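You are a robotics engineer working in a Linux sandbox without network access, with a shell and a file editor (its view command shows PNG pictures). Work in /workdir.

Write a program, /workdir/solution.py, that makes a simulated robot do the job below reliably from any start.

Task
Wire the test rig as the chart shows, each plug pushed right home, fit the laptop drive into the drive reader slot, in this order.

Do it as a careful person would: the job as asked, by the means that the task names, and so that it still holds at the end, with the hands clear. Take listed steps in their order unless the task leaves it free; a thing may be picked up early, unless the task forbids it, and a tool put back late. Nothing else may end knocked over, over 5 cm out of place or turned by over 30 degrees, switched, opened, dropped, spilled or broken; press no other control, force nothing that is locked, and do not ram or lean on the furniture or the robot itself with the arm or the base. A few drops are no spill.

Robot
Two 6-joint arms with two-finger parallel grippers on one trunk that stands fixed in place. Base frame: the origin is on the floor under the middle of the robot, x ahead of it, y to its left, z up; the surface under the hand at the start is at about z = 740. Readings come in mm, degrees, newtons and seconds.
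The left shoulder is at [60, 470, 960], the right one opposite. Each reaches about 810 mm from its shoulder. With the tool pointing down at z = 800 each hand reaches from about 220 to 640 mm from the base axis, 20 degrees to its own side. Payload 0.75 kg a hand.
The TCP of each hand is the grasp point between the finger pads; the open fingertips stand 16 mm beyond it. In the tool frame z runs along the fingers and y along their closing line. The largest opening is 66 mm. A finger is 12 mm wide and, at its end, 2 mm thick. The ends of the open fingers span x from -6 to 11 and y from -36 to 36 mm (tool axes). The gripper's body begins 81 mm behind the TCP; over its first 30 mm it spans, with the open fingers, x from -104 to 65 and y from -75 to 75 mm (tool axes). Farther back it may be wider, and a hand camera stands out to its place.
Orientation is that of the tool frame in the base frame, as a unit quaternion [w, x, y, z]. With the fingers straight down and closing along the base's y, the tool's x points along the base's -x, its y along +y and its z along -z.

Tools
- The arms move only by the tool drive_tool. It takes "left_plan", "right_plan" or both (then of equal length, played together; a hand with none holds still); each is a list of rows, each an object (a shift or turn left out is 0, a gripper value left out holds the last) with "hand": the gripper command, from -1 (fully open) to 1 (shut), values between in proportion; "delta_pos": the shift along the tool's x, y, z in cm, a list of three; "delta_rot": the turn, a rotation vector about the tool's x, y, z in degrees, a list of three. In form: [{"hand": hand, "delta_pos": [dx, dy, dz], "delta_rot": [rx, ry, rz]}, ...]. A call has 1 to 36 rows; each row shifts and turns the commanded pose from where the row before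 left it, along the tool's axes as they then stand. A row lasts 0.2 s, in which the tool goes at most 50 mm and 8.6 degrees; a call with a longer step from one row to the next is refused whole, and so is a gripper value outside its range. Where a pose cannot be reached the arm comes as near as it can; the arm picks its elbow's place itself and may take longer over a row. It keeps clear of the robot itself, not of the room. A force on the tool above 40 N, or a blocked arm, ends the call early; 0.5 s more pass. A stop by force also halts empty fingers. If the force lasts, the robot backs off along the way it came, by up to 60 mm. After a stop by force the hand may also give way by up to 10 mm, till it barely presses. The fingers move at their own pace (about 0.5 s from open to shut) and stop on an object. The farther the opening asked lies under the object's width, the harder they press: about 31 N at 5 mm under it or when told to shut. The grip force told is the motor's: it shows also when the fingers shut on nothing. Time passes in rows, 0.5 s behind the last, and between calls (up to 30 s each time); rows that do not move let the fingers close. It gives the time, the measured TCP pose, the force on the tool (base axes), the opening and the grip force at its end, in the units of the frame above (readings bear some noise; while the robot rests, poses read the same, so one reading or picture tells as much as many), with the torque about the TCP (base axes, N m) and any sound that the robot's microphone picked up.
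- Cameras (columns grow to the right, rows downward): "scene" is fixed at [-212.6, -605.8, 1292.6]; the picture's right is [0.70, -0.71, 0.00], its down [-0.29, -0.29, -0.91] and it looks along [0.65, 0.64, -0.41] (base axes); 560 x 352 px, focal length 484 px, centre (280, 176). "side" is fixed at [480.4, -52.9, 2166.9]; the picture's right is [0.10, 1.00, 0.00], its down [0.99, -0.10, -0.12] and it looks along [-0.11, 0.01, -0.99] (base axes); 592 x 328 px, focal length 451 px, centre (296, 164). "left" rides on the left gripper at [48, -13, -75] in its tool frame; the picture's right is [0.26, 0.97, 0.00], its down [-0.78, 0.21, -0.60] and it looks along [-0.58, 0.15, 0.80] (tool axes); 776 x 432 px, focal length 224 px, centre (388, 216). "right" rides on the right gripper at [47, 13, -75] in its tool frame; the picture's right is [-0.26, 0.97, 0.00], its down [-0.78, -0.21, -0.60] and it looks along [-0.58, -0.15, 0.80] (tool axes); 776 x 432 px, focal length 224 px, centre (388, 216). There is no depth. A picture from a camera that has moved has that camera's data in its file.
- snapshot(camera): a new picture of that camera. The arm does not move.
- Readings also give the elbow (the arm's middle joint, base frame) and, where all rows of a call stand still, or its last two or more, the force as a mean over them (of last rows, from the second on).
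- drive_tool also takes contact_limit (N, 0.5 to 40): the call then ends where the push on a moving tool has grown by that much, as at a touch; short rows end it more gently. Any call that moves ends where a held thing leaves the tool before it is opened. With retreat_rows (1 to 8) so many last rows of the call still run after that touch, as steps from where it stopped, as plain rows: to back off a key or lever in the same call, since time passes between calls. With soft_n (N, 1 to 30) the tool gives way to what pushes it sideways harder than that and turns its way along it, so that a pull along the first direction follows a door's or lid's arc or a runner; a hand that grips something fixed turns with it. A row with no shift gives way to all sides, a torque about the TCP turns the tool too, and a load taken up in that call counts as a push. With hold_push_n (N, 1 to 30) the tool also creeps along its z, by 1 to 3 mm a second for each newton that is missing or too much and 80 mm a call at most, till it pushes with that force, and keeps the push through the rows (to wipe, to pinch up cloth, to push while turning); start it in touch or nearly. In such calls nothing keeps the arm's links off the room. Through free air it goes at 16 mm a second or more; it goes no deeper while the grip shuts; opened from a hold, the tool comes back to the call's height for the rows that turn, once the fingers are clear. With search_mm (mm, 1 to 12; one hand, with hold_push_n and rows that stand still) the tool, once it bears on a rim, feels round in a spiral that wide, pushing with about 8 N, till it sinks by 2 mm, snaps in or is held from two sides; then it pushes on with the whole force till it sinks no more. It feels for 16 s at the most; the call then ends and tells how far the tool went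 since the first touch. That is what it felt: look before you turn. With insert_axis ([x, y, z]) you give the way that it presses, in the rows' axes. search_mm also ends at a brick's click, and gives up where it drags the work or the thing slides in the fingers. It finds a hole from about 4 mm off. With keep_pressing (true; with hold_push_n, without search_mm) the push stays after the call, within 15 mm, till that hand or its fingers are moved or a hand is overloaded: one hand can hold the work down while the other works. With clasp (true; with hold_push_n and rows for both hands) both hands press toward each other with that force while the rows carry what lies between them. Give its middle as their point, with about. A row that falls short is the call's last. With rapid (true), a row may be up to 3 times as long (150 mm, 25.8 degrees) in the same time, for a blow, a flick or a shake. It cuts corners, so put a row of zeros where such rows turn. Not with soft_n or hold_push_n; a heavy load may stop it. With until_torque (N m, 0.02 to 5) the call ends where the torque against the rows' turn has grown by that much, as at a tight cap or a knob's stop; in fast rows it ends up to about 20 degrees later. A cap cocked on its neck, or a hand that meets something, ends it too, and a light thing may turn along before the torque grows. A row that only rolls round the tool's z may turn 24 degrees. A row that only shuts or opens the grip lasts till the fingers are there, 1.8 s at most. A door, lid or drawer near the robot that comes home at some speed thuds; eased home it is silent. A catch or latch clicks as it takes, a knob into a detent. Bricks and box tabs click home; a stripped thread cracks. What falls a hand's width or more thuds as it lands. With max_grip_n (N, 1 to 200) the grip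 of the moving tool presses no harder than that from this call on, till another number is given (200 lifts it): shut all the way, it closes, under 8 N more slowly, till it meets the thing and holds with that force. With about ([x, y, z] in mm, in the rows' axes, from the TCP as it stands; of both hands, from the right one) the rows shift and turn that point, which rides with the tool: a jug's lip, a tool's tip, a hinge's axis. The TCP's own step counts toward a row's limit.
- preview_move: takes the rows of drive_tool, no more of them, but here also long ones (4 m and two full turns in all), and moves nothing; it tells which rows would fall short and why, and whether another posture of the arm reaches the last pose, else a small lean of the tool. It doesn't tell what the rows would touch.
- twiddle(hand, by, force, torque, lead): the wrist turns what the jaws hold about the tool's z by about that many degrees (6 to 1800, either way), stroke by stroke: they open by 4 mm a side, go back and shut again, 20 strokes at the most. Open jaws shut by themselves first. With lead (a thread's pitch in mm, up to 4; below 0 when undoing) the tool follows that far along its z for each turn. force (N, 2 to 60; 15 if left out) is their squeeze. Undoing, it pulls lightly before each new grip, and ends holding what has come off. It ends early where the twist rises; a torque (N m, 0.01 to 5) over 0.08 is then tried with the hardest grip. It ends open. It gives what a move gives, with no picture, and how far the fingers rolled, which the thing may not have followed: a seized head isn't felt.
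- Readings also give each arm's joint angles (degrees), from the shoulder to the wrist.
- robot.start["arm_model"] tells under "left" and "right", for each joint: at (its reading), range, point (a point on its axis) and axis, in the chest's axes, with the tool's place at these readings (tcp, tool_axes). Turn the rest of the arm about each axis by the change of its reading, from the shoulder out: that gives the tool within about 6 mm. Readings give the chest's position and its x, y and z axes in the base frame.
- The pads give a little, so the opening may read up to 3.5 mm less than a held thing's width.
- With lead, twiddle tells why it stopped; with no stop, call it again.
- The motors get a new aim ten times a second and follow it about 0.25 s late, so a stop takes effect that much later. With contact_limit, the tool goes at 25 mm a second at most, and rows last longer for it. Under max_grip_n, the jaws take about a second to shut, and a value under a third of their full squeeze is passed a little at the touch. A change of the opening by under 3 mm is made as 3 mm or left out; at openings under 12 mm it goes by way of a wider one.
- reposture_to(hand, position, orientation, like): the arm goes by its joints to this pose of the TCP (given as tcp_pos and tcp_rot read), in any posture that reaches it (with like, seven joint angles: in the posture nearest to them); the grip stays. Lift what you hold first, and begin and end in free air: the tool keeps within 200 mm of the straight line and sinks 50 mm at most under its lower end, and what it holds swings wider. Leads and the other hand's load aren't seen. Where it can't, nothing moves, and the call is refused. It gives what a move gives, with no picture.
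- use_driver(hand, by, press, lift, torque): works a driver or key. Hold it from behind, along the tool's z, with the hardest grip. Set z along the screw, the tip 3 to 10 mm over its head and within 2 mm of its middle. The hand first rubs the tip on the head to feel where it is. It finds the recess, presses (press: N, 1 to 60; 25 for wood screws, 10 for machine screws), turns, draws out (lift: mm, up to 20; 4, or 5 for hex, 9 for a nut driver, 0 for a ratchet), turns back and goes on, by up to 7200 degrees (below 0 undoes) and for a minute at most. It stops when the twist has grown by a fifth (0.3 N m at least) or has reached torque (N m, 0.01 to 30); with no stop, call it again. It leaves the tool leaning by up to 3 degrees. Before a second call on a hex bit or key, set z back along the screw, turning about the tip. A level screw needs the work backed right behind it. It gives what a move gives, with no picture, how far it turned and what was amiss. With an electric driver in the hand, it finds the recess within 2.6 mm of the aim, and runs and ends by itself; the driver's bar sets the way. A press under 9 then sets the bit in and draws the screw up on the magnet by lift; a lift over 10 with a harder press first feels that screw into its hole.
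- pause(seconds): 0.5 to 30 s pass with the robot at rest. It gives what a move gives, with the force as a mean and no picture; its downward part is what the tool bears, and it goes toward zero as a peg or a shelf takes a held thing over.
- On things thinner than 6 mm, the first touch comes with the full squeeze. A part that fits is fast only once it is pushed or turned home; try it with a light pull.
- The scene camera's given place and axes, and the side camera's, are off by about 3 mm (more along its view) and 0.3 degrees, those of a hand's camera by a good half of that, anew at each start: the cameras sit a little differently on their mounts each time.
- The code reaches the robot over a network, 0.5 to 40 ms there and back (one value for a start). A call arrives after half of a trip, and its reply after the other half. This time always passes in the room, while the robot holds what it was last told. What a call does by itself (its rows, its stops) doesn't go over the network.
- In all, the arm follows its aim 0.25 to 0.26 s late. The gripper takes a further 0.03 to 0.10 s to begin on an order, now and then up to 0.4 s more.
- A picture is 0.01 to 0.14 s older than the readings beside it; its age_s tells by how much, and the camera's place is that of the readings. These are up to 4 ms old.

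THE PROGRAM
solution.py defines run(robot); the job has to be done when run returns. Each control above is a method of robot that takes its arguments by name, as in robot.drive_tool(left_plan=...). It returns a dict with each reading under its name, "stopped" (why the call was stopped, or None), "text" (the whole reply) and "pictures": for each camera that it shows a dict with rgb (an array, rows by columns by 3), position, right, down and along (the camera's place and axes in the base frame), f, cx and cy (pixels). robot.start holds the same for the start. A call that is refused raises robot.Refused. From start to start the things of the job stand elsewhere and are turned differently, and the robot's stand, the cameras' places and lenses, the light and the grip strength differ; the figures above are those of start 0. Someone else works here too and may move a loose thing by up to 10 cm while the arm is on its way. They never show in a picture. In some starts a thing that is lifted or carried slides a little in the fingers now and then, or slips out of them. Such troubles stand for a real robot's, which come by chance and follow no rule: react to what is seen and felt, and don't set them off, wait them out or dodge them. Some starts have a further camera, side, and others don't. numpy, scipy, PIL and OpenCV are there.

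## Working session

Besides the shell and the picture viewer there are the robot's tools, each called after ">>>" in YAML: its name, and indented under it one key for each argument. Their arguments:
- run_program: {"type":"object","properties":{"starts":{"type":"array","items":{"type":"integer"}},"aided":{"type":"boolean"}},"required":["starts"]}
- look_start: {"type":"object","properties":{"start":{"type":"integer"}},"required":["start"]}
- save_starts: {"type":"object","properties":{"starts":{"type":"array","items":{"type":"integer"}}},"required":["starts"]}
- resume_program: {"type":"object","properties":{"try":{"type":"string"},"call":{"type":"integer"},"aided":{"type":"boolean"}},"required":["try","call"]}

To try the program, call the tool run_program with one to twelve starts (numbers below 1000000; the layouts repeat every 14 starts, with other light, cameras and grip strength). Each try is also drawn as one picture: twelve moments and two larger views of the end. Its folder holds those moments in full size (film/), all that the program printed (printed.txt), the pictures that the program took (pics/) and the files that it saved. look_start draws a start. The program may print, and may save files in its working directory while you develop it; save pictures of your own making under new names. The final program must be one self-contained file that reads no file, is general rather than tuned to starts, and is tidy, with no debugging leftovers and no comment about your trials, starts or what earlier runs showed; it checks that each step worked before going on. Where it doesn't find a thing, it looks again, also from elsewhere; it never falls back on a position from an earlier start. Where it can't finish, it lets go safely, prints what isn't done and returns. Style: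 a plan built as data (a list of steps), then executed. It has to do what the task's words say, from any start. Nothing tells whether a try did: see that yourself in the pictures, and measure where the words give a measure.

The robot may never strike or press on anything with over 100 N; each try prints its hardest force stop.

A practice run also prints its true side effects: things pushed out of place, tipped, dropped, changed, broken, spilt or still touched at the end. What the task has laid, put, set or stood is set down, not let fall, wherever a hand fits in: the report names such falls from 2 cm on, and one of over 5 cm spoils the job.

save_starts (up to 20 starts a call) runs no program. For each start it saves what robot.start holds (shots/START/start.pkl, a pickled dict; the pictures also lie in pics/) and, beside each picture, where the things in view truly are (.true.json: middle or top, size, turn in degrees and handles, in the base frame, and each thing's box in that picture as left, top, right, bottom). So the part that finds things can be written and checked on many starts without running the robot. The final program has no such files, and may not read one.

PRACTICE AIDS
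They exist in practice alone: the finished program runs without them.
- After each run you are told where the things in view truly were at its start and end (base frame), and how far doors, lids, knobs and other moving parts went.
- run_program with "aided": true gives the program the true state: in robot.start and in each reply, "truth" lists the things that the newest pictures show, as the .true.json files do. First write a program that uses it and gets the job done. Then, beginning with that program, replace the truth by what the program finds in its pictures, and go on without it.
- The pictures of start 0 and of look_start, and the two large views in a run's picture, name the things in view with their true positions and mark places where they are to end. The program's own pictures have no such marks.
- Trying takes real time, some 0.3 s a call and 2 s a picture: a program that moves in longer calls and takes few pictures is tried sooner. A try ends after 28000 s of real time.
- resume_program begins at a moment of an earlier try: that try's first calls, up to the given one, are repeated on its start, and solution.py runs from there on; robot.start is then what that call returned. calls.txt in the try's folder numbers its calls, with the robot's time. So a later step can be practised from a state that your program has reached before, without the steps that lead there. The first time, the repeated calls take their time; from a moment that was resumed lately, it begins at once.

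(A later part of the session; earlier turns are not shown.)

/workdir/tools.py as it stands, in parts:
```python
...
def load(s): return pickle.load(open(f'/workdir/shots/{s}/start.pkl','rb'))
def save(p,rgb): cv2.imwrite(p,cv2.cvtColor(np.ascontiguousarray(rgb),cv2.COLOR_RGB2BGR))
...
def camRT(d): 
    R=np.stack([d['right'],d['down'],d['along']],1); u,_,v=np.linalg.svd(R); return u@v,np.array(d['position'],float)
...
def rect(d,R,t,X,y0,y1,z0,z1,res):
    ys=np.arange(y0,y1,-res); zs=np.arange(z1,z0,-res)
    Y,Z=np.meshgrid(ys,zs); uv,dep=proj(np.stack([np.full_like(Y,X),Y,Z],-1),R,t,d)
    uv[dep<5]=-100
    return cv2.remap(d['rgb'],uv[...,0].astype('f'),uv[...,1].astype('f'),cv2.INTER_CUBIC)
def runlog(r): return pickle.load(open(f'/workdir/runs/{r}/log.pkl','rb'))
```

View /workdir/tmp/a.png

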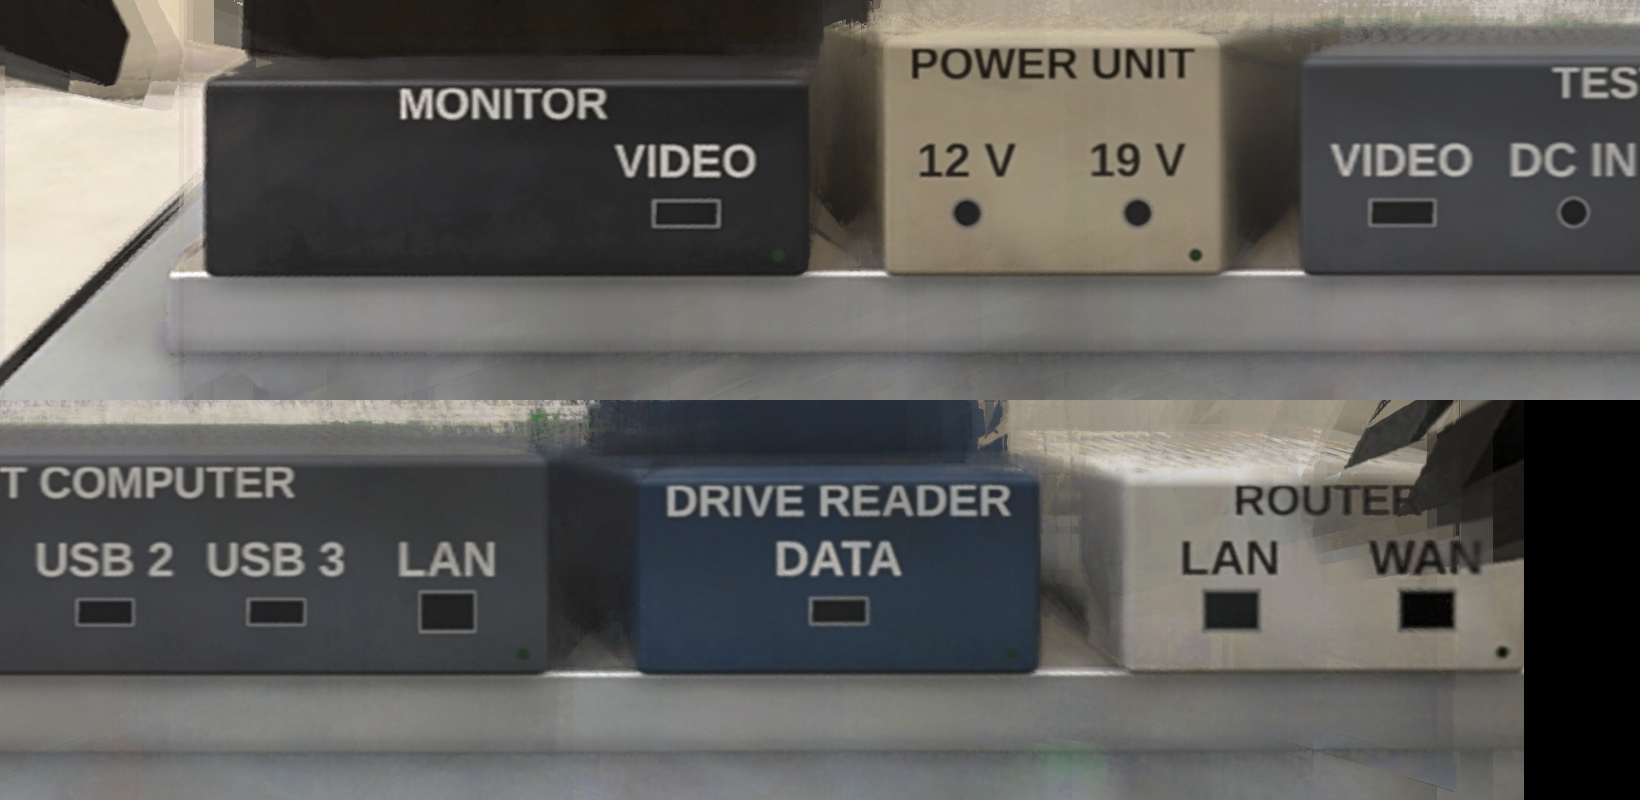

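```bash
cd /workdir; cat > kin.py <<'E'
from tools import *
def q2R(q): return Rot.from_quat([q[1],q[2],q[3],q[0]]).as_matrix()
IDX=[0,1,3,4,5,6]
class Kin:
    def __init__(s,start,h):
        m=start['arm_model'][h]; c=np.array(start['chest position'])
        s.at=np.radians(np.array(m['at'])[IDX]); s.pt=np.array(m['point'])[IDX]+c; s.ax=np.array(m['axis'])[IDX]; s.ax/=np.linalg.norm(s.ax,axis=1)[:,None]
        s.p=np.array(m['tcp'])+c; s.R=Rot.from_matrix(np.array(m['tool_axes']).T).as_matrix()
    def fk(s,q):
        R=np.eye(3);t=np.zeros(3);A=[];P=[]
        Rs=Rot.from_rotvec(s.ax*(q-s.at)[:,None]).as_matrix()
        for a,p,Ri in zip(s.ax,s.pt,Rs):
            A.append(R@a);P.append(R@p+t)
            t=t+R@(p-Ri@p);R=R@Ri
        return R@s.p+t,R@s.R,np.array(A),np.array(P)
    def jac(s,q):
        p,R,A,P=s.fk(q); return np.vstack([np.cross(A,p-P).T,A.T])
    def ik(s,p,R,q):
        for _ in range(12):
            p0,R0,A,P=s.fk(q); J=np.vstack([np.cross(A,p0-P).T,A.T*200])
            e=np.r_[p-p0,200*Rot.from_matrix(R@R0.T).as_rotvec()]
            q=q+np.linalg.solve(J.T@J+1*np.eye(6),J.T@e)
        return q
E
cat > an1.py <<'E'
from kin import *
from scipy.optimize import least_squares
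views=pickle.load(open('tmp/views.pkl','rb'))
G={}
for d in views:
    if d['n']>250: G.setdefault((d['run'],d['cam']),[]).append(d)
K={k:Kin(runlog(k[0])['start'],k[1]) for k in G}
for k,V in G.items():
    for d in V:
        h=k[1]; q=np.radians(np.array(d['read'][h+'_joint angles'])[IDX]); p=np.array(d['read'][h+'_tcp_pos']); R=q2R(d['read'][h+'_tcp_rot'])
        d['q']=K[k].ik(p,R,q); p0,R0,A,P=K[k].fk(d['q']); Rc,tc=camRT(d)
        d['mR']=R0.T@Rc; d['mt']=R0.T@(tc-p0)
    print(k,np.mean([d['mt'] for d in V],0).round(2),np.degrees(V[3]['q']).round(1),V[3]['read'][h+'_joint angles'],(K[k].fk(q)[0]-p).round(1))
keys=list(G)
def f(x,show=False):
    out=[]; s=x[0]
    for n,k in enumerate(keys):
        o=x[8+12*n:20+12*n]; e=[]
        for d in G[k]:
            p0,R0,A,P=K[k].fk(d['q'])
            g=np.array([0,0,-1.]); tau=np.zeros(6)
            for j,(c,m) in enumerate([((P[1]+P[2])/2,0.8),((P[2]+P[4])/2,0.9),((P[4]+p0)/2,0.9)]):
                for i in range([2,3,6][j]): tau[i]+=m*9.81*A[i]@np.cross(c-P[i],g)/1000
            q=d['q']+np.radians(o[:6]+tau*np.array([0,x[4],x[5],x[6],x[7],0]))
            p0,R0,A,P=K[k].fk(q)
            Rc=R0@Rot.from_rotvec(np.radians(o[6:9])).as_matrix()@d['mR']; tc=p0+R0@(d['mt']+o[9:12])
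            t=(d['t']-[505,-199.5,742])*s+[505,-195,740]+x[1:4]+[0,d['y0'],0]
            e.append(np.r_[(tc-t),3*np.degrees(Rot.from_matrix(Rc@d['R'].T).as_rotvec())])
        e=np.array(e); out+=[e.ravel(),o[:6]/2,o[6:9]/.2,o[9:]/1.5]
        if show: print(k,o.round(1),'rms',(e.std(0)/[1,1,1,3,3,3]).round(2))
    return np.concatenate(out)
x=np.zeros(8+12*len(keys)); x[0]=.98
r=least_squares(f,x,max_nfev=5); print(r.x[:8]); f(r.x,True)
E
time python3 an1.py
```

```text
('004_start3', 'left') [ 47.33 -13.02 -75.78] [ 53.1  31.9 110.  -93.2  40.7 132.1] [53.1, 31.8, 0.0, 110.0, -93.1, 40.7, 132.0] [-0.5 -0.   0. ]
('004_start3', 'right') [ 47.24  12.45 -75.31] [ 54.   35.1 107.4 -91.4  41.6 130. ] [54.0, 35.1, 0.0, 107.4, -91.3, 41.7, 129.9] [-0.4 -0.2 -0.1]
('004_start4', 'left') [ 47.58 -12.08 -76.42] [ 65.5  50.4  71.3 -67.6  53.7 106.7] [65.5, 50.4, 0.0, 71.4, -67.6, 53.7, 106.7] [ 0.2  0.6 -0.3]
('004_start4', 'right') [ 47.35  12.27 -75.48] [ 54.   35.3 107.2 -90.8  41.5 129.6] [54.0, 35.2, 0.0, 107.3, -91.1, 41.5, 129.8] [-0.   0.1  0.3]
('004_start6', 'left') [ 47.35 -12.99 -75.92] [ 52.9  31.7 110.4 -93.4  40.6 132. ] [52.8, 31.7, 0.0, 110.4, -93.5, 40.5, 132.2] [-0.4 -0.4  0.4]
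('004_start6', 'right') [ 47.12  12.32 -75.33] [ 54.1  35.6 107.1 -91.5  41.8 130. ] [54.0, 35.6, 0.0, 107.2, -91.5, 41.8, 130.1] [ 0.1 -0.7 -0.3]
('004_start7', 'left') [ 47.53 -11.97 -76.35] [ 59.4  35.9 101.8 -84.2  44.7 126. ] [59.4, 36.0, 0.0, 101.7, -84.0, 44.8, 125.9] [0.5 0.1 0.8]
('004_start7', 'right') [ 47.34  12.37 -75.54] [ 54.2  34.9 107.6 -91.2  41.8 129.8] [54.2, 34.9, 0.0, 107.6, -91.2, 41.8, 129.8] [ 0.   0.3 -0. ]
('004_start8', 'left') [ 47.36 -13.05 -75.89] [ 53.3  31.6 110.2 -92.9  40.8 131.9] [53.3, 31.6, 0.0, 110.2, -93.0, 40.8, 131.9] [-0.2 -0.3  0.3]
('004_start8', 'right') [ 47.2   12.28 -75.31] [ 54.   35.5 106.6 -91.1  41.8 129.6] [54.1, 35.5, 0.0, 106.6, -91.0, 41.8, 129.5] [0.2 0.  0. ]
('004_start1', 'left') [ 47.34 -13.39 -76.  ] [ 60.1  42.4  87.4 -75.9  46.7 115.3] [60.1, 42.5, 0.0, 87.3, -75.8, 46.8, 115.2] [-0.5 -0.2 -0.7]
('004_start1', 'right') [ 47.2   12.21 -75.35] [  43.6   26.9  125.8 -113.4   38.3  146.9] [43.6, 26.9, 0.0, 125.8, -113.4, 38.2, 146.9] [ 0.3  0.1 -0.1]
('003_start0', 'left') [ 47.06 -12.62 -74.16] [  58.7   39.8  100.6 -101.1   54.7  138.7] [58.6, 39.8, 0.0, 100.6, -101.2, 54.7, 138.7] [-0.   0.1 -0.5]
('003_start0', 'right') [ 47.22  12.68 -75.28] [  55.8   35.9  109.6 -107.1   54.6  144.8] [55.8, 36.0, 0.0, 109.5, -107.2, 54.6, 144.8] [0.2 0.2 0.6]
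('003_start2', 'left') [ 47.28 -13.35 -76.19] [  55.5   36.   108.7 -106.8   54.2  144.5] [55.5, 36.0, 0.0, 108.7, -107.0, 54.3, 144.6] [ 0.5  0.6 -0.5]
('003_start2', 'right') [ 47.25  12.21 -75.27] [  55.5   35.9  109.  -106.9   54.3  144.1] [55.5, 36.0, 0.0, 108.9, -106.9, 54.4, 144.1] [ 0.4 -0.1  0.3]
('003_start5', 'left') [ 47.19 -11.63 -75.94] [  55.6   35.4  108.9 -107.    54.   144.2] [55.6, 35.4, 0.0, 108.8, -106.9, 54.0, 144.2] [-0.2 -0.6  0.9]
('003_start5', 'right') [ 47.37  12.5  -75.67] [  56.1   36.2  109.7 -107.2   54.8  145.4] [56.1, 36.2, 0.0, 109.6, -107.1, 54.8, 145.3] [-0.3  0.2 -0.6]
[ 0.98217471 -1.25798407 -0.52258318  1.80602511  0.07113938 -0.28935844
 -0.2092546   0.34890074]
('004_start3', 'left') [-0.7  0.  -0.4  0.5  0.2  0.9  0.4 -0.  -0.4  0.1  0.4  0.2] rms [1.25 0.81 0.9  0.07 0.08 0.12]
('004_start3', 'right') [ 0.2 -0.6  1.2  1.1 -0.9  1.1 -0.2  0.1  0.4  0.2 -0.3 -0.3] rms [0.34 0.3  0.27 0.08 0.13 0.1 ]
('004_start4', 'left') [ 2.2  1.5 -2.4 -4.4 -0.7 -0.6  0.5 -1.3  0.3  0.3 -0.5  0.5] rms [2.01 0.27 0.11 0.05 0.6  0.43]
('004_start4', 'right') [-0.1 -0.2 -0.1 -0.4 -0.5 -0.8 -0.2  0.2 -0.2 -0.1 -0.1  0.1] rms [0.31 0.15 0.65 0.03 0.2  0.03]
('004_start6', 'left') [-1.5  0.1 -0.2  1.1  1.5 -0.6 -0.1  0.3  0.1 -0.2  0.4  0.2] rms [1.89 0.49 0.56 0.05 0.34 0.11]
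('004_start6', 'right') [-1.3  0.1  0.2  0.6  0.   0.4 -0.3  0.1  0.2 -0.  -0.4  0.1] rms [1.11 0.32 0.56 0.04 0.21 0.12]
('004_start7', 'left') [-1.8  0.1  0.1  2.5  0.6  1.1 -0.1  0.4 -0.4 -0.   0.3  0.1] rms [1.5  0.25 0.5  0.03 0.34 0.19]
('004_start7', 'right') [-1.8 -0.7  1.3  3.2 -0.4  1.1 -0.1  0.7  0.5 -0.  -0.6 -0.2] rms [1.42 0.15 0.87 0.16 0.39 0.39]
('004_start8', 'left') [-1.1  0.6 -0.3  0.3  0.4 -1.5  0.2  0.4  0.4 -0.2  0.4  0.4] rms [1.98 0.33 0.72 0.06 0.28 0.21]
('004_start8', 'right') [-0.2 -0.4  0.7  2.3 -1.7  3.  -0.3  0.1  1.   0.4 -0.2 -0.2] rms [0.76 0.2  0.56 0.07 0.2  0.05]
('004_start1', 'left') [-1.4  0.2  0.1  0.8  0.5 -0.2  0.2  0.2 -0.  -0.1  0.3  0.2] rms [1.56 0.32 0.47 0.02 0.23 0.15]
('004_start1', 'right') [ 1.5  0.3  0.1 -3.  -0.3 -2.3 -0.2 -0.1 -0.8 -0.1  0.2  0.1] rms [1.34 0.43 0.5  0.05 0.06 0.03]
('003_start0', 'left') [-0.8  0.1 -1.6 -1.3  0.7 -1.   0.3  0.1  0.3 -0.2 -0.1  0.5] rms [1.06 0.74 0.77 0.19 0.11 0.26]
('003_start0', 'right') [ 1.  -0.  -0.1 -1.3  0.3  1.7 -0.2 -0.6  0.5  0.3  0.2 -0.2] rms [1.41 0.53 0.35 0.13 0.16 0.26]
('003_start2', 'left') [ 1.1  0.2  0.4 -0.8 -1.2  1.4  0.4 -0.4 -0.5  0.4  0.1 -0.2] rms [0.65 0.43 0.76 0.02 0.2  0.03]
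('003_start2', 'right') [ 0.7  0.2  0.2 -0.6 -0.9  0.1 -0.2 -0.2  0.   0.2  0.1 -0. ] rms [0.6  0.16 0.49 0.02 0.1  0.1 ]
('003_start5', 'left') [ 0.2  0.3 -0.  -0.2 -1.1  1.2  0.4 -0.1 -0.4  0.2  0.1  0. ] rms [0.26 0.42 0.24 0.04 0.18 0.06]
('003_start5', 'right') [-0.8  0.6 -1.2 -1.3  0.7 -1.2 -0.3 -0.1 -0.4 -0.1  0.1  0.5] rms [0.57 0.76 0.38 0.15 0.27 0.09]
real	0m51.495s
user	0m51.590s
sys	0m0.480s
```

```bash
cd /workdir; cat > an2.py <<'E'
from kin import *
np.set_printoptions(suppress=True,linewidth=200)
views=pickle.load(open('tmp/views.pkl','rb'))
for d in views:
    if d['n']<250 or d['run'] not in('004_start4','004_start8','003_start0'): continue
    h=d['cam']; p=np.array(d['read'][h+'_tcp_pos']); R=q2R(d['read'][h+'_tcp_rot']); Rc,tc=camRT(d)
    t=(d['t']-[505,-199.5,742])*.982+[503.7,-195.5,741.8]+[0,d['y0'],0]
    dR=d['R']@Rc.T; pt=t+dR@(p-tc)
    print(d['run'][-6:],h,p.round(0),'dTCP',(pt-p).round(1),'rot',np.degrees(Rot.from_matrix(dR).as_rotvec()).round(1),'mount',(R.T@(tc-p)).round(1),np.degrees(Rot.from_matrix(R.T@Rc).as_rotvec()).round(1),np.round(d['read'][h+'_joint angles']))
E
python3 an2.py
```

```text
start4 left [460. 155. 833.] dTCP [ -3.7 -40.6   3.9] rot [ 0.5 -4.1 -8. ] mount [ 47.6 -12.3 -76.4] [-31.2 -24.   72.4] [ 53.  32.   0. 110. -94.  41. 132.]
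start4 left [442. 101. 834.] dTCP [ -4.2 -39.    5.9] rot [ 0.3 -4.9 -7.6] mount [ 47.5 -11.9 -76.5] [-31.1 -24.1  72.5] [ 59.  36.   0. 101. -83.  45. 125.]
start4 left [462.  47. 833.] dTCP [ -4.6 -37.    8. ] rot [ 0.6 -6.1 -6.7] mount [ 47.7 -12.  -76.6] [-31.2 -24.   72.5] [ 60.  44.   0.  85. -75.  48. 114.]
start4 left [441.  -8. 833.] dTCP [ -5.5 -33.7  10.1] rot [ 0.3 -7.1 -5.8] mount [ 47.6 -12.1 -76.2] [-31.2 -24.   72.5] [ 66.  50.   0.  71. -68.  54. 107.]
start4 right [438.  18. 832.] dTCP [3.2 5.8 2. ] rot [-0.   0.1  1.6] mount [ 47.4  12.2 -75.7] [-25.8 -33.3 100.9] [ 66.  52.   0.  67. -66.  55. 104.]
start4 right [457. -39. 812.] dTCP [3.2 6.  1.4] rot [-0.1  0.   1.6] mount [ 47.5  12.5 -75.3] [-25.7 -33.4 100.8] [ 62.  48.   0.  81. -73.  49. 111.]
start4 right [439. -93. 814.] dTCP [3.3 6.3 0.4] rot [-0.1  0.2  1.6] mount [ 47.4  12.3 -75.5] [-25.6 -33.5 100.8] [ 60.  40.   0.  98. -82.  46. 123.]
start4 right [ 459. -146.  815.] dTCP [ 3.3  5.9 -0.1] rot [-0.2  0.2  1.6] mount [ 47.3  12.2 -75.4] [-25.8 -33.4 100.9] [ 54.  35.   0. 107. -91.  42. 130.]
start4 right [ 440. -199.  819.] dTCP [ 3.4  5.5 -0.6] rot [-0.2  0.3  1.5] mount [ 47.2  12.3 -75.5] [-25.6 -33.4 100.8] [  51.   29.    0.  121. -102.   41.  141.]
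start4 right [ 460. -253.  818.] dTCP [ 3.4  5.1 -1. ] rot [-0.4  0.1  1.5] mount [ 47.4  12.1 -75.4] [-25.7 -33.3 100.8] [  42.   26.    0.  127. -115.   38.  149.]
start8 left [441. 317. 831.] dTCP [10.4  6.2 -3.7] rot [1.6 0.  0.2] mount [ 47.5 -13.  -75.6] [-31.3 -24.   72.3] [  35.   19.    0.  139. -132.   38.  161.]
start8 left [459. 265. 832.] dTCP [10.   6.3 -4. ] rot [1.6 0.4 0.2] mount [ 47.2 -13.3 -75.8] [-31.2 -23.9  72.3] [  41.   23.    0.  129. -118.   38.  152.]
start8 left [439. 208. 832.] dTCP [ 9.6  5.7 -4.5] rot [1.5 0.4 0.2] mount [ 47.5 -13.1 -75.8] [-31.2 -24.   72.3] [  50.   26.    0.  123. -104.   40.  144.]
start8 left [459. 153. 834.] dTCP [ 9.7  5.7 -4.8] rot [1.5 0.6 0.1] mount [ 47.2 -13.1 -76.2] [-31.2 -24.1  72.3] [ 53.  32.   0. 110. -93.  41. 132.]
start8 left [441.  99. 836.] dTCP [ 9.1  5.3 -5.3] rot [1.5 0.7 0. ] mount [ 47.3 -13.1 -76.1] [-31.3 -24.   72.3] [ 60.  36.   0. 101. -83.  45. 125.]
start8 left [462.  44. 833.] dTCP [ 9.1  5.  -5.5] rot [ 1.5  0.8 -0.1] mount [ 47.4 -12.9 -76.1] [-31.1 -24.   72.3] [ 61.  44.   0.  84. -75.  48. 114.]
start8 left [441. -10. 833.] dTCP [ 8.6  4.7 -5.8] rot [ 1.5  1.  -0.3] mount [ 47.4 -12.9 -75.7] [-31.2 -24.   72.3] [ 66.  51.   0.  71. -68.  54. 107.]
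start8 right [438.  20. 829.] dTCP [-2.   2.8 -7.2] rot [ 5.7  2.  -2.1] mount [ 47.3  12.6 -75.2] [-25.6 -33.4 100.6] [ 66.  53.   0.  66. -66.  56. 104.]
start8 right [458. -37. 812.] dTCP [-2.9  1.6 -7.6] rot [ 5.7  2.  -2.5] mount [ 47.1  12.6 -75.5] [-25.7 -33.4 100.7] [ 62.  48.   0.  81. -73.  49. 112.]
start8 right [439. -88. 816.] dTCP [-4.2  0.6 -8.6] rot [ 5.5  2.2 -2.9] mount [ 47.2  12.  -75.2] [-25.9 -33.4 100.7] [ 61.  40.   0.  97. -81.  47. 123.]
start8 right [ 462. -143.  817.] dTCP [-4.8 -0.5 -8.6] rot [ 5.4  2.4 -3.1] mount [ 47.3  12.1 -75.5] [-25.7 -33.4 100.6] [ 54.  36.   0. 107. -91.  42. 130.]
start8 right [ 441. -197.  820.] dTCP [-5.9 -2.1 -9.4] rot [ 5.1  2.7 -3.5] mount [ 47.1  12.4 -75.5] [-25.7 -33.4 100.7] [  52.   29.    0.  120. -102.   41.  141.]
start8 right [ 459. -254.  824.] dTCP [-6.6 -3.4 -9.4] rot [ 5.   2.7 -3.8] mount [ 47.2  12.  -75. ] [-25.8 -33.3 100.7] [  42.   25.    0.  127. -115.   38.  148.]
start0 left [470. 222. 858.] dTCP [15.4 -9.1  9.6] rot [ 0.1 -1.9 -1.5] mount [ 47.3 -12.5 -74.3] [-31.2 -23.9  72.4] [  48.   29.    0.  124. -120.   54.  156.]
start0 left [470. 183. 855.] dTCP [14.5 -8.3 10. ] rot [ 0.2 -2.  -1.3] mount [ 47.2 -12.9 -73.8] [-31.3 -23.9  72.4] [  52.   32.    0.  117. -114.   54.  151.]
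start0 left [471. 143. 854.] dTCP [14.4 -7.5 10. ] rot [ 0.2 -2.  -1.1] mount [ 46.9 -12.5 -74.4] [-31.2 -23.9  72.4] [  56.   36.    0.  109. -107.   54.  145.]
start0 left [471. 103. 853.] dTCP [13.6 -6.6 10.2] rot [ 0.3 -2.  -0.9] mount [ 47.1 -12.6 -74.2] [-31.2 -24.   72.4] [  59.   40.    0.  101. -101.   55.  139.]
start0 left [471.  62. 852.] dTCP [13.2 -5.7 10.5] rot [ 0.3 -2.  -0.6] mount [ 47.2 -12.3 -74.2] [-31.2 -24.   72.5] [ 61.  44.   0.  91. -95.  56. 132.]
start0 left [471.  23. 852.] dTCP [12.4 -4.4 10.6] rot [ 0.4 -2.  -0.4] mount [ 47.1 -12.7 -74.1] [-31.2 -24.   72.4] [ 63.  50.   0.  80. -90.  57. 125.]
start0 left [472. -18. 851.] dTCP [11.7 -3.1 10.6] rot [ 0.4 -1.9 -0.1] mount [ 46.8 -12.7 -74.2] [-31.2 -24.   72.4] [ 65.  56.   0.  66. -84.  59. 116.]
start0 left [472. -58. 851.] dTCP [10.9 -1.8 10.1] rot [ 0.5 -1.8  0.3] mount [ 46.9 -12.8 -74.1] [-31.3 -23.9  72.4] [ 67.  65.   0.  48. -78.  62. 106.]
start0 right [ 470. -257.  856.] dTCP [-3.6 15.1  2. ] rot [ 2.4 -1.1  2. ] mount [ 47.   12.5 -75.4] [-25.8 -33.4 100.7] [  44.   27.    0.  130. -128.   55.  161.]
start0 right [ 469. -224.  855.] dTCP [-3.7 14.7  2.3] rot [ 2.3 -1.4  1.9] mount [ 47.1  12.6 -75.2] [-25.8 -33.4 100.9] [  48.   30.    0.  124. -120.   55.  156.]
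start0 right [ 470. -183.  855.] dTCP [-4.  14.4  2.6] rot [ 2.2 -1.6  1.8] mount [ 47.2  12.7 -75.2] [-25.7 -33.4 100.8] [  52.   32.    0.  117. -113.   55.  150.]
start0 right [ 469. -144.  853.] dTCP [-4.1 13.8  3. ] rot [ 2.2 -1.6  1.7] mount [ 47.2  12.8 -75. ] [-25.8 -33.4 100.8] [  56.   36.    0.  110. -107.   55.  145.]
start0 right [ 471. -104.  852.] dTCP [-4.4 13.1  3.5] rot [ 2.2 -1.8  1.5] mount [ 47.   13.1 -75.2] [-25.7 -33.4 100.8] [  59.   40.    0.  101. -101.   55.  138.]
start0 right [472. -64. 851.] dTCP [-4.6 13.   3.9] rot [ 2.1 -2.1  1.3] mount [ 47.4  12.4 -75.4] [-25.8 -33.3 100.8] [ 61.  44.   0.  91. -96.  56. 132.]
start0 right [473. -24. 852.] dTCP [-4.8 12.   4.3] rot [ 2.1 -2.1  1.1] mount [ 47.3  12.5 -75.4] [-25.8 -33.4 100.8] [ 63.  50.   0.  80. -90.  57. 124.]
start0 right [473.  18. 852.] dTCP [-5.1 11.   4.5] rot [ 2.1 -2.4  0.8] mount [ 47.4  12.8 -75.4] [-25.6 -33.4 100.7] [ 65.  56.   0.  65. -84.  59. 115.]
start0 right [473.  59. 851.] dTCP [-5.6  9.8  4.7] rot [ 2.  -2.6  0.3] mount [ 47.3  12.7 -75.3] [-25.7 -33.4 100.8] [ 67.  65.   0.  47. -78.  62. 105.]
```

```bash
cd /workdir; cat > bm4.py <<'E'
# high-resolution mosaic in the rig frame (y=0 at DATA socket, sockets at z=35)
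from tools import *
import warnings; warnings.simplefilter('ignore')
views=pickle.load(open('tmp/views.pkl','rb'))
S=[];res=.25
for d in views:
    if d['n']<100: continue
    t=(d['t']-[505,-199.5,776.75])*.9825+[0,0,35]
    im=rect(d,d['R'],t,0,570,-180,15,85,res); g=im.astype('f')@np.array([.3,.55,.15],'f')
    Y=np.arange(570,-180,-res); g[:,np.abs(Y-t[1])>110]=0; g[g==0]=np.nan
    # drop finger-coloured areas by a fixed picture mask
    m=np.full((432,776,3),255,'u1')
    for P in ([[(0,105),(325,120),(325,165),(170,432),(0,432)],[(455,165),(776,225),(776,432),(490,432)]] if d['cam']=='left' else [[(435,135),(776,110),(776,432),(560,432),(435,170)],[(335,170),(0,250),(0,432),(300,432)]]): cv2.fillPoly(m,[np.array(P)],(0,0,0))
    mm=rect(dict(d,rgb=m),d['R'],t,0,570,-180,15,85,res)[...,0]
    g[mm<200]=np.nan
    S.append(g.astype('f2'))
M=np.concatenate([np.nanmedian(np.array([s[:,a:a+200] for s in S],'f'),0) for a in range(0,S[0].shape[1],200)],1)
M=np.nan_to_num(M); np.save('tmp/mosaic.npy',M)
M=M.astype('u1'); save('tmp/a.png',np.vstack([M[:,:1500],M[:,1500:]])[...,None].repeat(3,2))
from scipy.optimize import least_squares
from scipy.ndimage import gaussian_filter
def sock(y,w,h):
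    c=int((570-y)/res); r=int((85-35)/res); P=M[r-28:r+29,c-44:c+45].astype(float)
    yy=570-res*np.arange(c-44,c+45); zz=85-res*np.arange(r-28,r+29); Y,Z=np.meshgrid(yy,zz)
    from scipy.special import erf
    def model(x):
        y0,z0,w,h,fw,s=x
        def box(w,hh):
            if h0==0: return .5-.5*erf((np.hypot(Y-y0,Z-z0)-w/2)/s)
            return .25*(erf((w/2-(Y-y0))/s)+erf((w/2+(Y-y0))/s))*(erf((hh/2-(Z-z0))/s)+erf((hh/2+(Z-z0))/s))
        A=np.c_[np.ones(Y.size),box(w,h).ravel(),box(w+2*fw,h+2*fw).ravel()]
        co=np.linalg.lstsq(A,P.ravel(),rcond=None)[0]; return A@co-P.ravel(),co
    h0=h
    r=least_squares(lambda x:model([x[0],x[1],x[2],x[3],.6,x[4]])[0],[y,35,w,h,.5]); co=model([*r.x[:4],.6,r.x[4]])[1]
    print(y,r.x.round(2),'bg,frame,inner',round(co[0]),round(co[0]+co[2]),round(co.sum()))
for a in [(440,15,6),(371,7,0),(329,7,0),(264,15,6),(222,7,0),(180,13,6),(138,13,6),(96,13,9),(0,13,6),(-96.5,13,9),(-144.5,13,9)]: sock(*a)
E
python3 bm4.py
```

```text
440 [440.21  34.97  15.35   5.69   0.48] bg,frame,inner 42 156 34
371 [371.25  35.05   6.33  -0.     0.47] bg,frame,inner 134 107 34
329 [ 3.2934e+02  3.5110e+01  6.3100e+00 -9.9279e+02  4.3000e-01] bg,frame,inner 138 109 35
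264 [264.3   35.2   15.19   5.64   0.46] bg,frame,inner 69 137 34
222 [222.23  35.25   6.42 224.85   0.48] bg,frame,inner 67 137 32
180 [180.09  35.31  13.18   5.63   0.44] bg,frame,inner 64 127 32
138 [137.99  35.36  13.29   5.63   0.44] bg,frame,inner 64 127 33
96 [96.04 35.43 12.99  9.07  0.47] bg,frame,inner 64 135 32
0 [-0.14 35.57 13.29  5.65  0.51] bg,frame,inner 54 141 32
-96.5 [-96.52  35.71  12.95   8.99   0.55] bg,frame,inner 137 96 30
-144.5 [-144.69   36.06   12.91    9.25    0.89] bg,frame,inner 128 80 4
```

View /workdir/tmp/a.png

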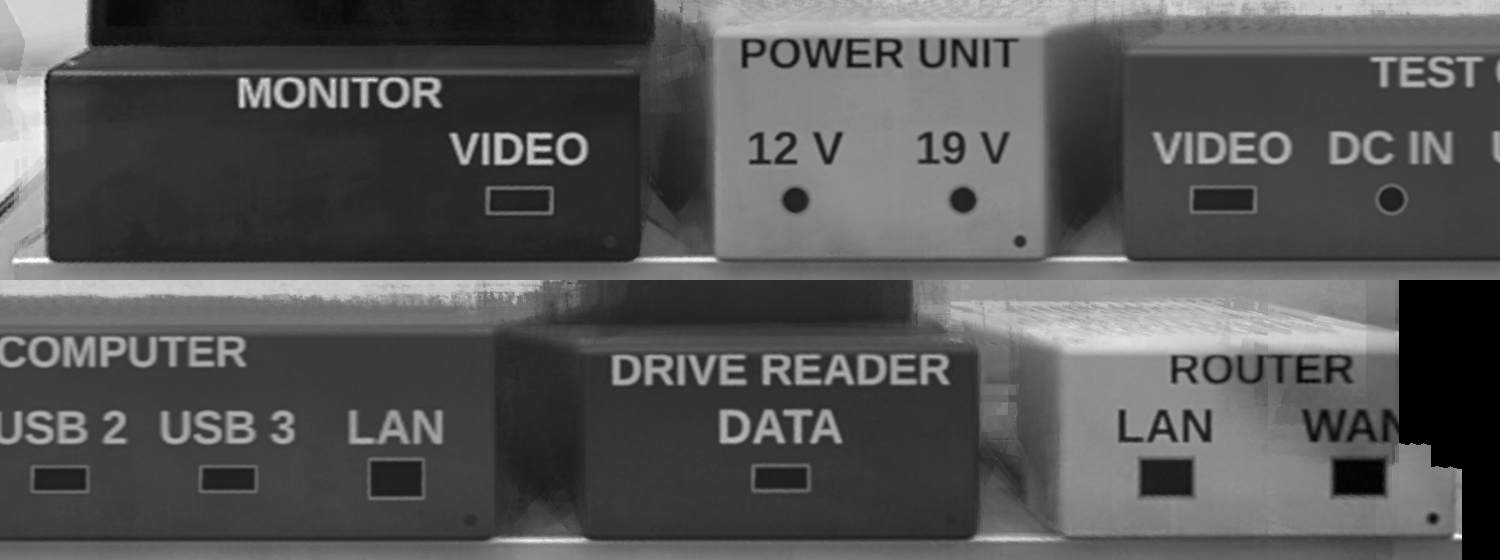

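```bash
cd /workdir; mkdir -p src; cat > mkink.py <<'E'
# ink bitmap of the lettering from the mosaic
import numpy as np, cv2, base64, zlib, sys
from scipy.ndimage import median_filter, percentile_filter
M=np.load(sys.argv[1]).astype('f'); res=.25
if len(sys.argv)>2:
    Y,Z=np.meshgrid(570-res*np.arange(3000),85-res*np.arange(280))
    Ys=Y*42.07/42-0.1; Zs=35+(Z-35)*42.07/42+0.57-Y*0.00138
    M=cv2.remap(M,((570-Ys)/res).astype('f'),((85-Zs)/res).astype('f'),cv2.INTER_CUBIC)
W=[(513,457,56,66.7,1),(460,420,42,54,1),(386,313,66,75.8,-1),(385,357,42,54,-1),(343,315,42,54,-1),(284,244,42,54,1),(240,204,42,54,1),(199,161,42,54,1),(157,119,42,54,1),(110,82,42,54,1),(229,131,61,71.5,1),(44,-44,56.5,66.7,1),(18,-18,42,54,1),(-82,-110,42,54,-1),(-129,-160,42,54,-1),(-95,-145,56.5,66.3,-1)]
ink=np.zeros(M.shape,'u1')
for a,b,z0,z1,s in W:
    sl=(slice(int((85-z1)/res),int((85-z0)/res)),slice(int((570-a)/res),int((570-b)/res)))
    P=M[sl]*s; lo=percentile_filter(P,12,size=(200,60),mode='reflect'); hi=percentile_filter(P,96,size=(200,60),mode='reflect')
    ink[sl]=((P-lo)>0.55*(hi-lo))&(M[sl]>0)
n,l,st,_=cv2.connectedComponentsWithStats(ink); ink[np.isin(l,np.where(st[:,4]<30)[0])]=0
np.save('tmp/ink.npy',ink)
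cv2.imwrite('tmp/a.png',np.vstack([ink[:,:1500],ink[:,1500:]])*255)
ok,b=cv2.imencode('.png',ink*255,[cv2.IMWRITE_PNG_BILEVEL,1,cv2.IMWRITE_PNG_COMPRESSION,9]); t=base64.b64encode(b).decode(); print(len(t))
open('src/ink.txt','w').write('\n'.join(t[i:i+116] for i in range(0,len(t),116)))
E
python3 mkink.py tmp/mosaic.npy fix
```

```text
6976
```

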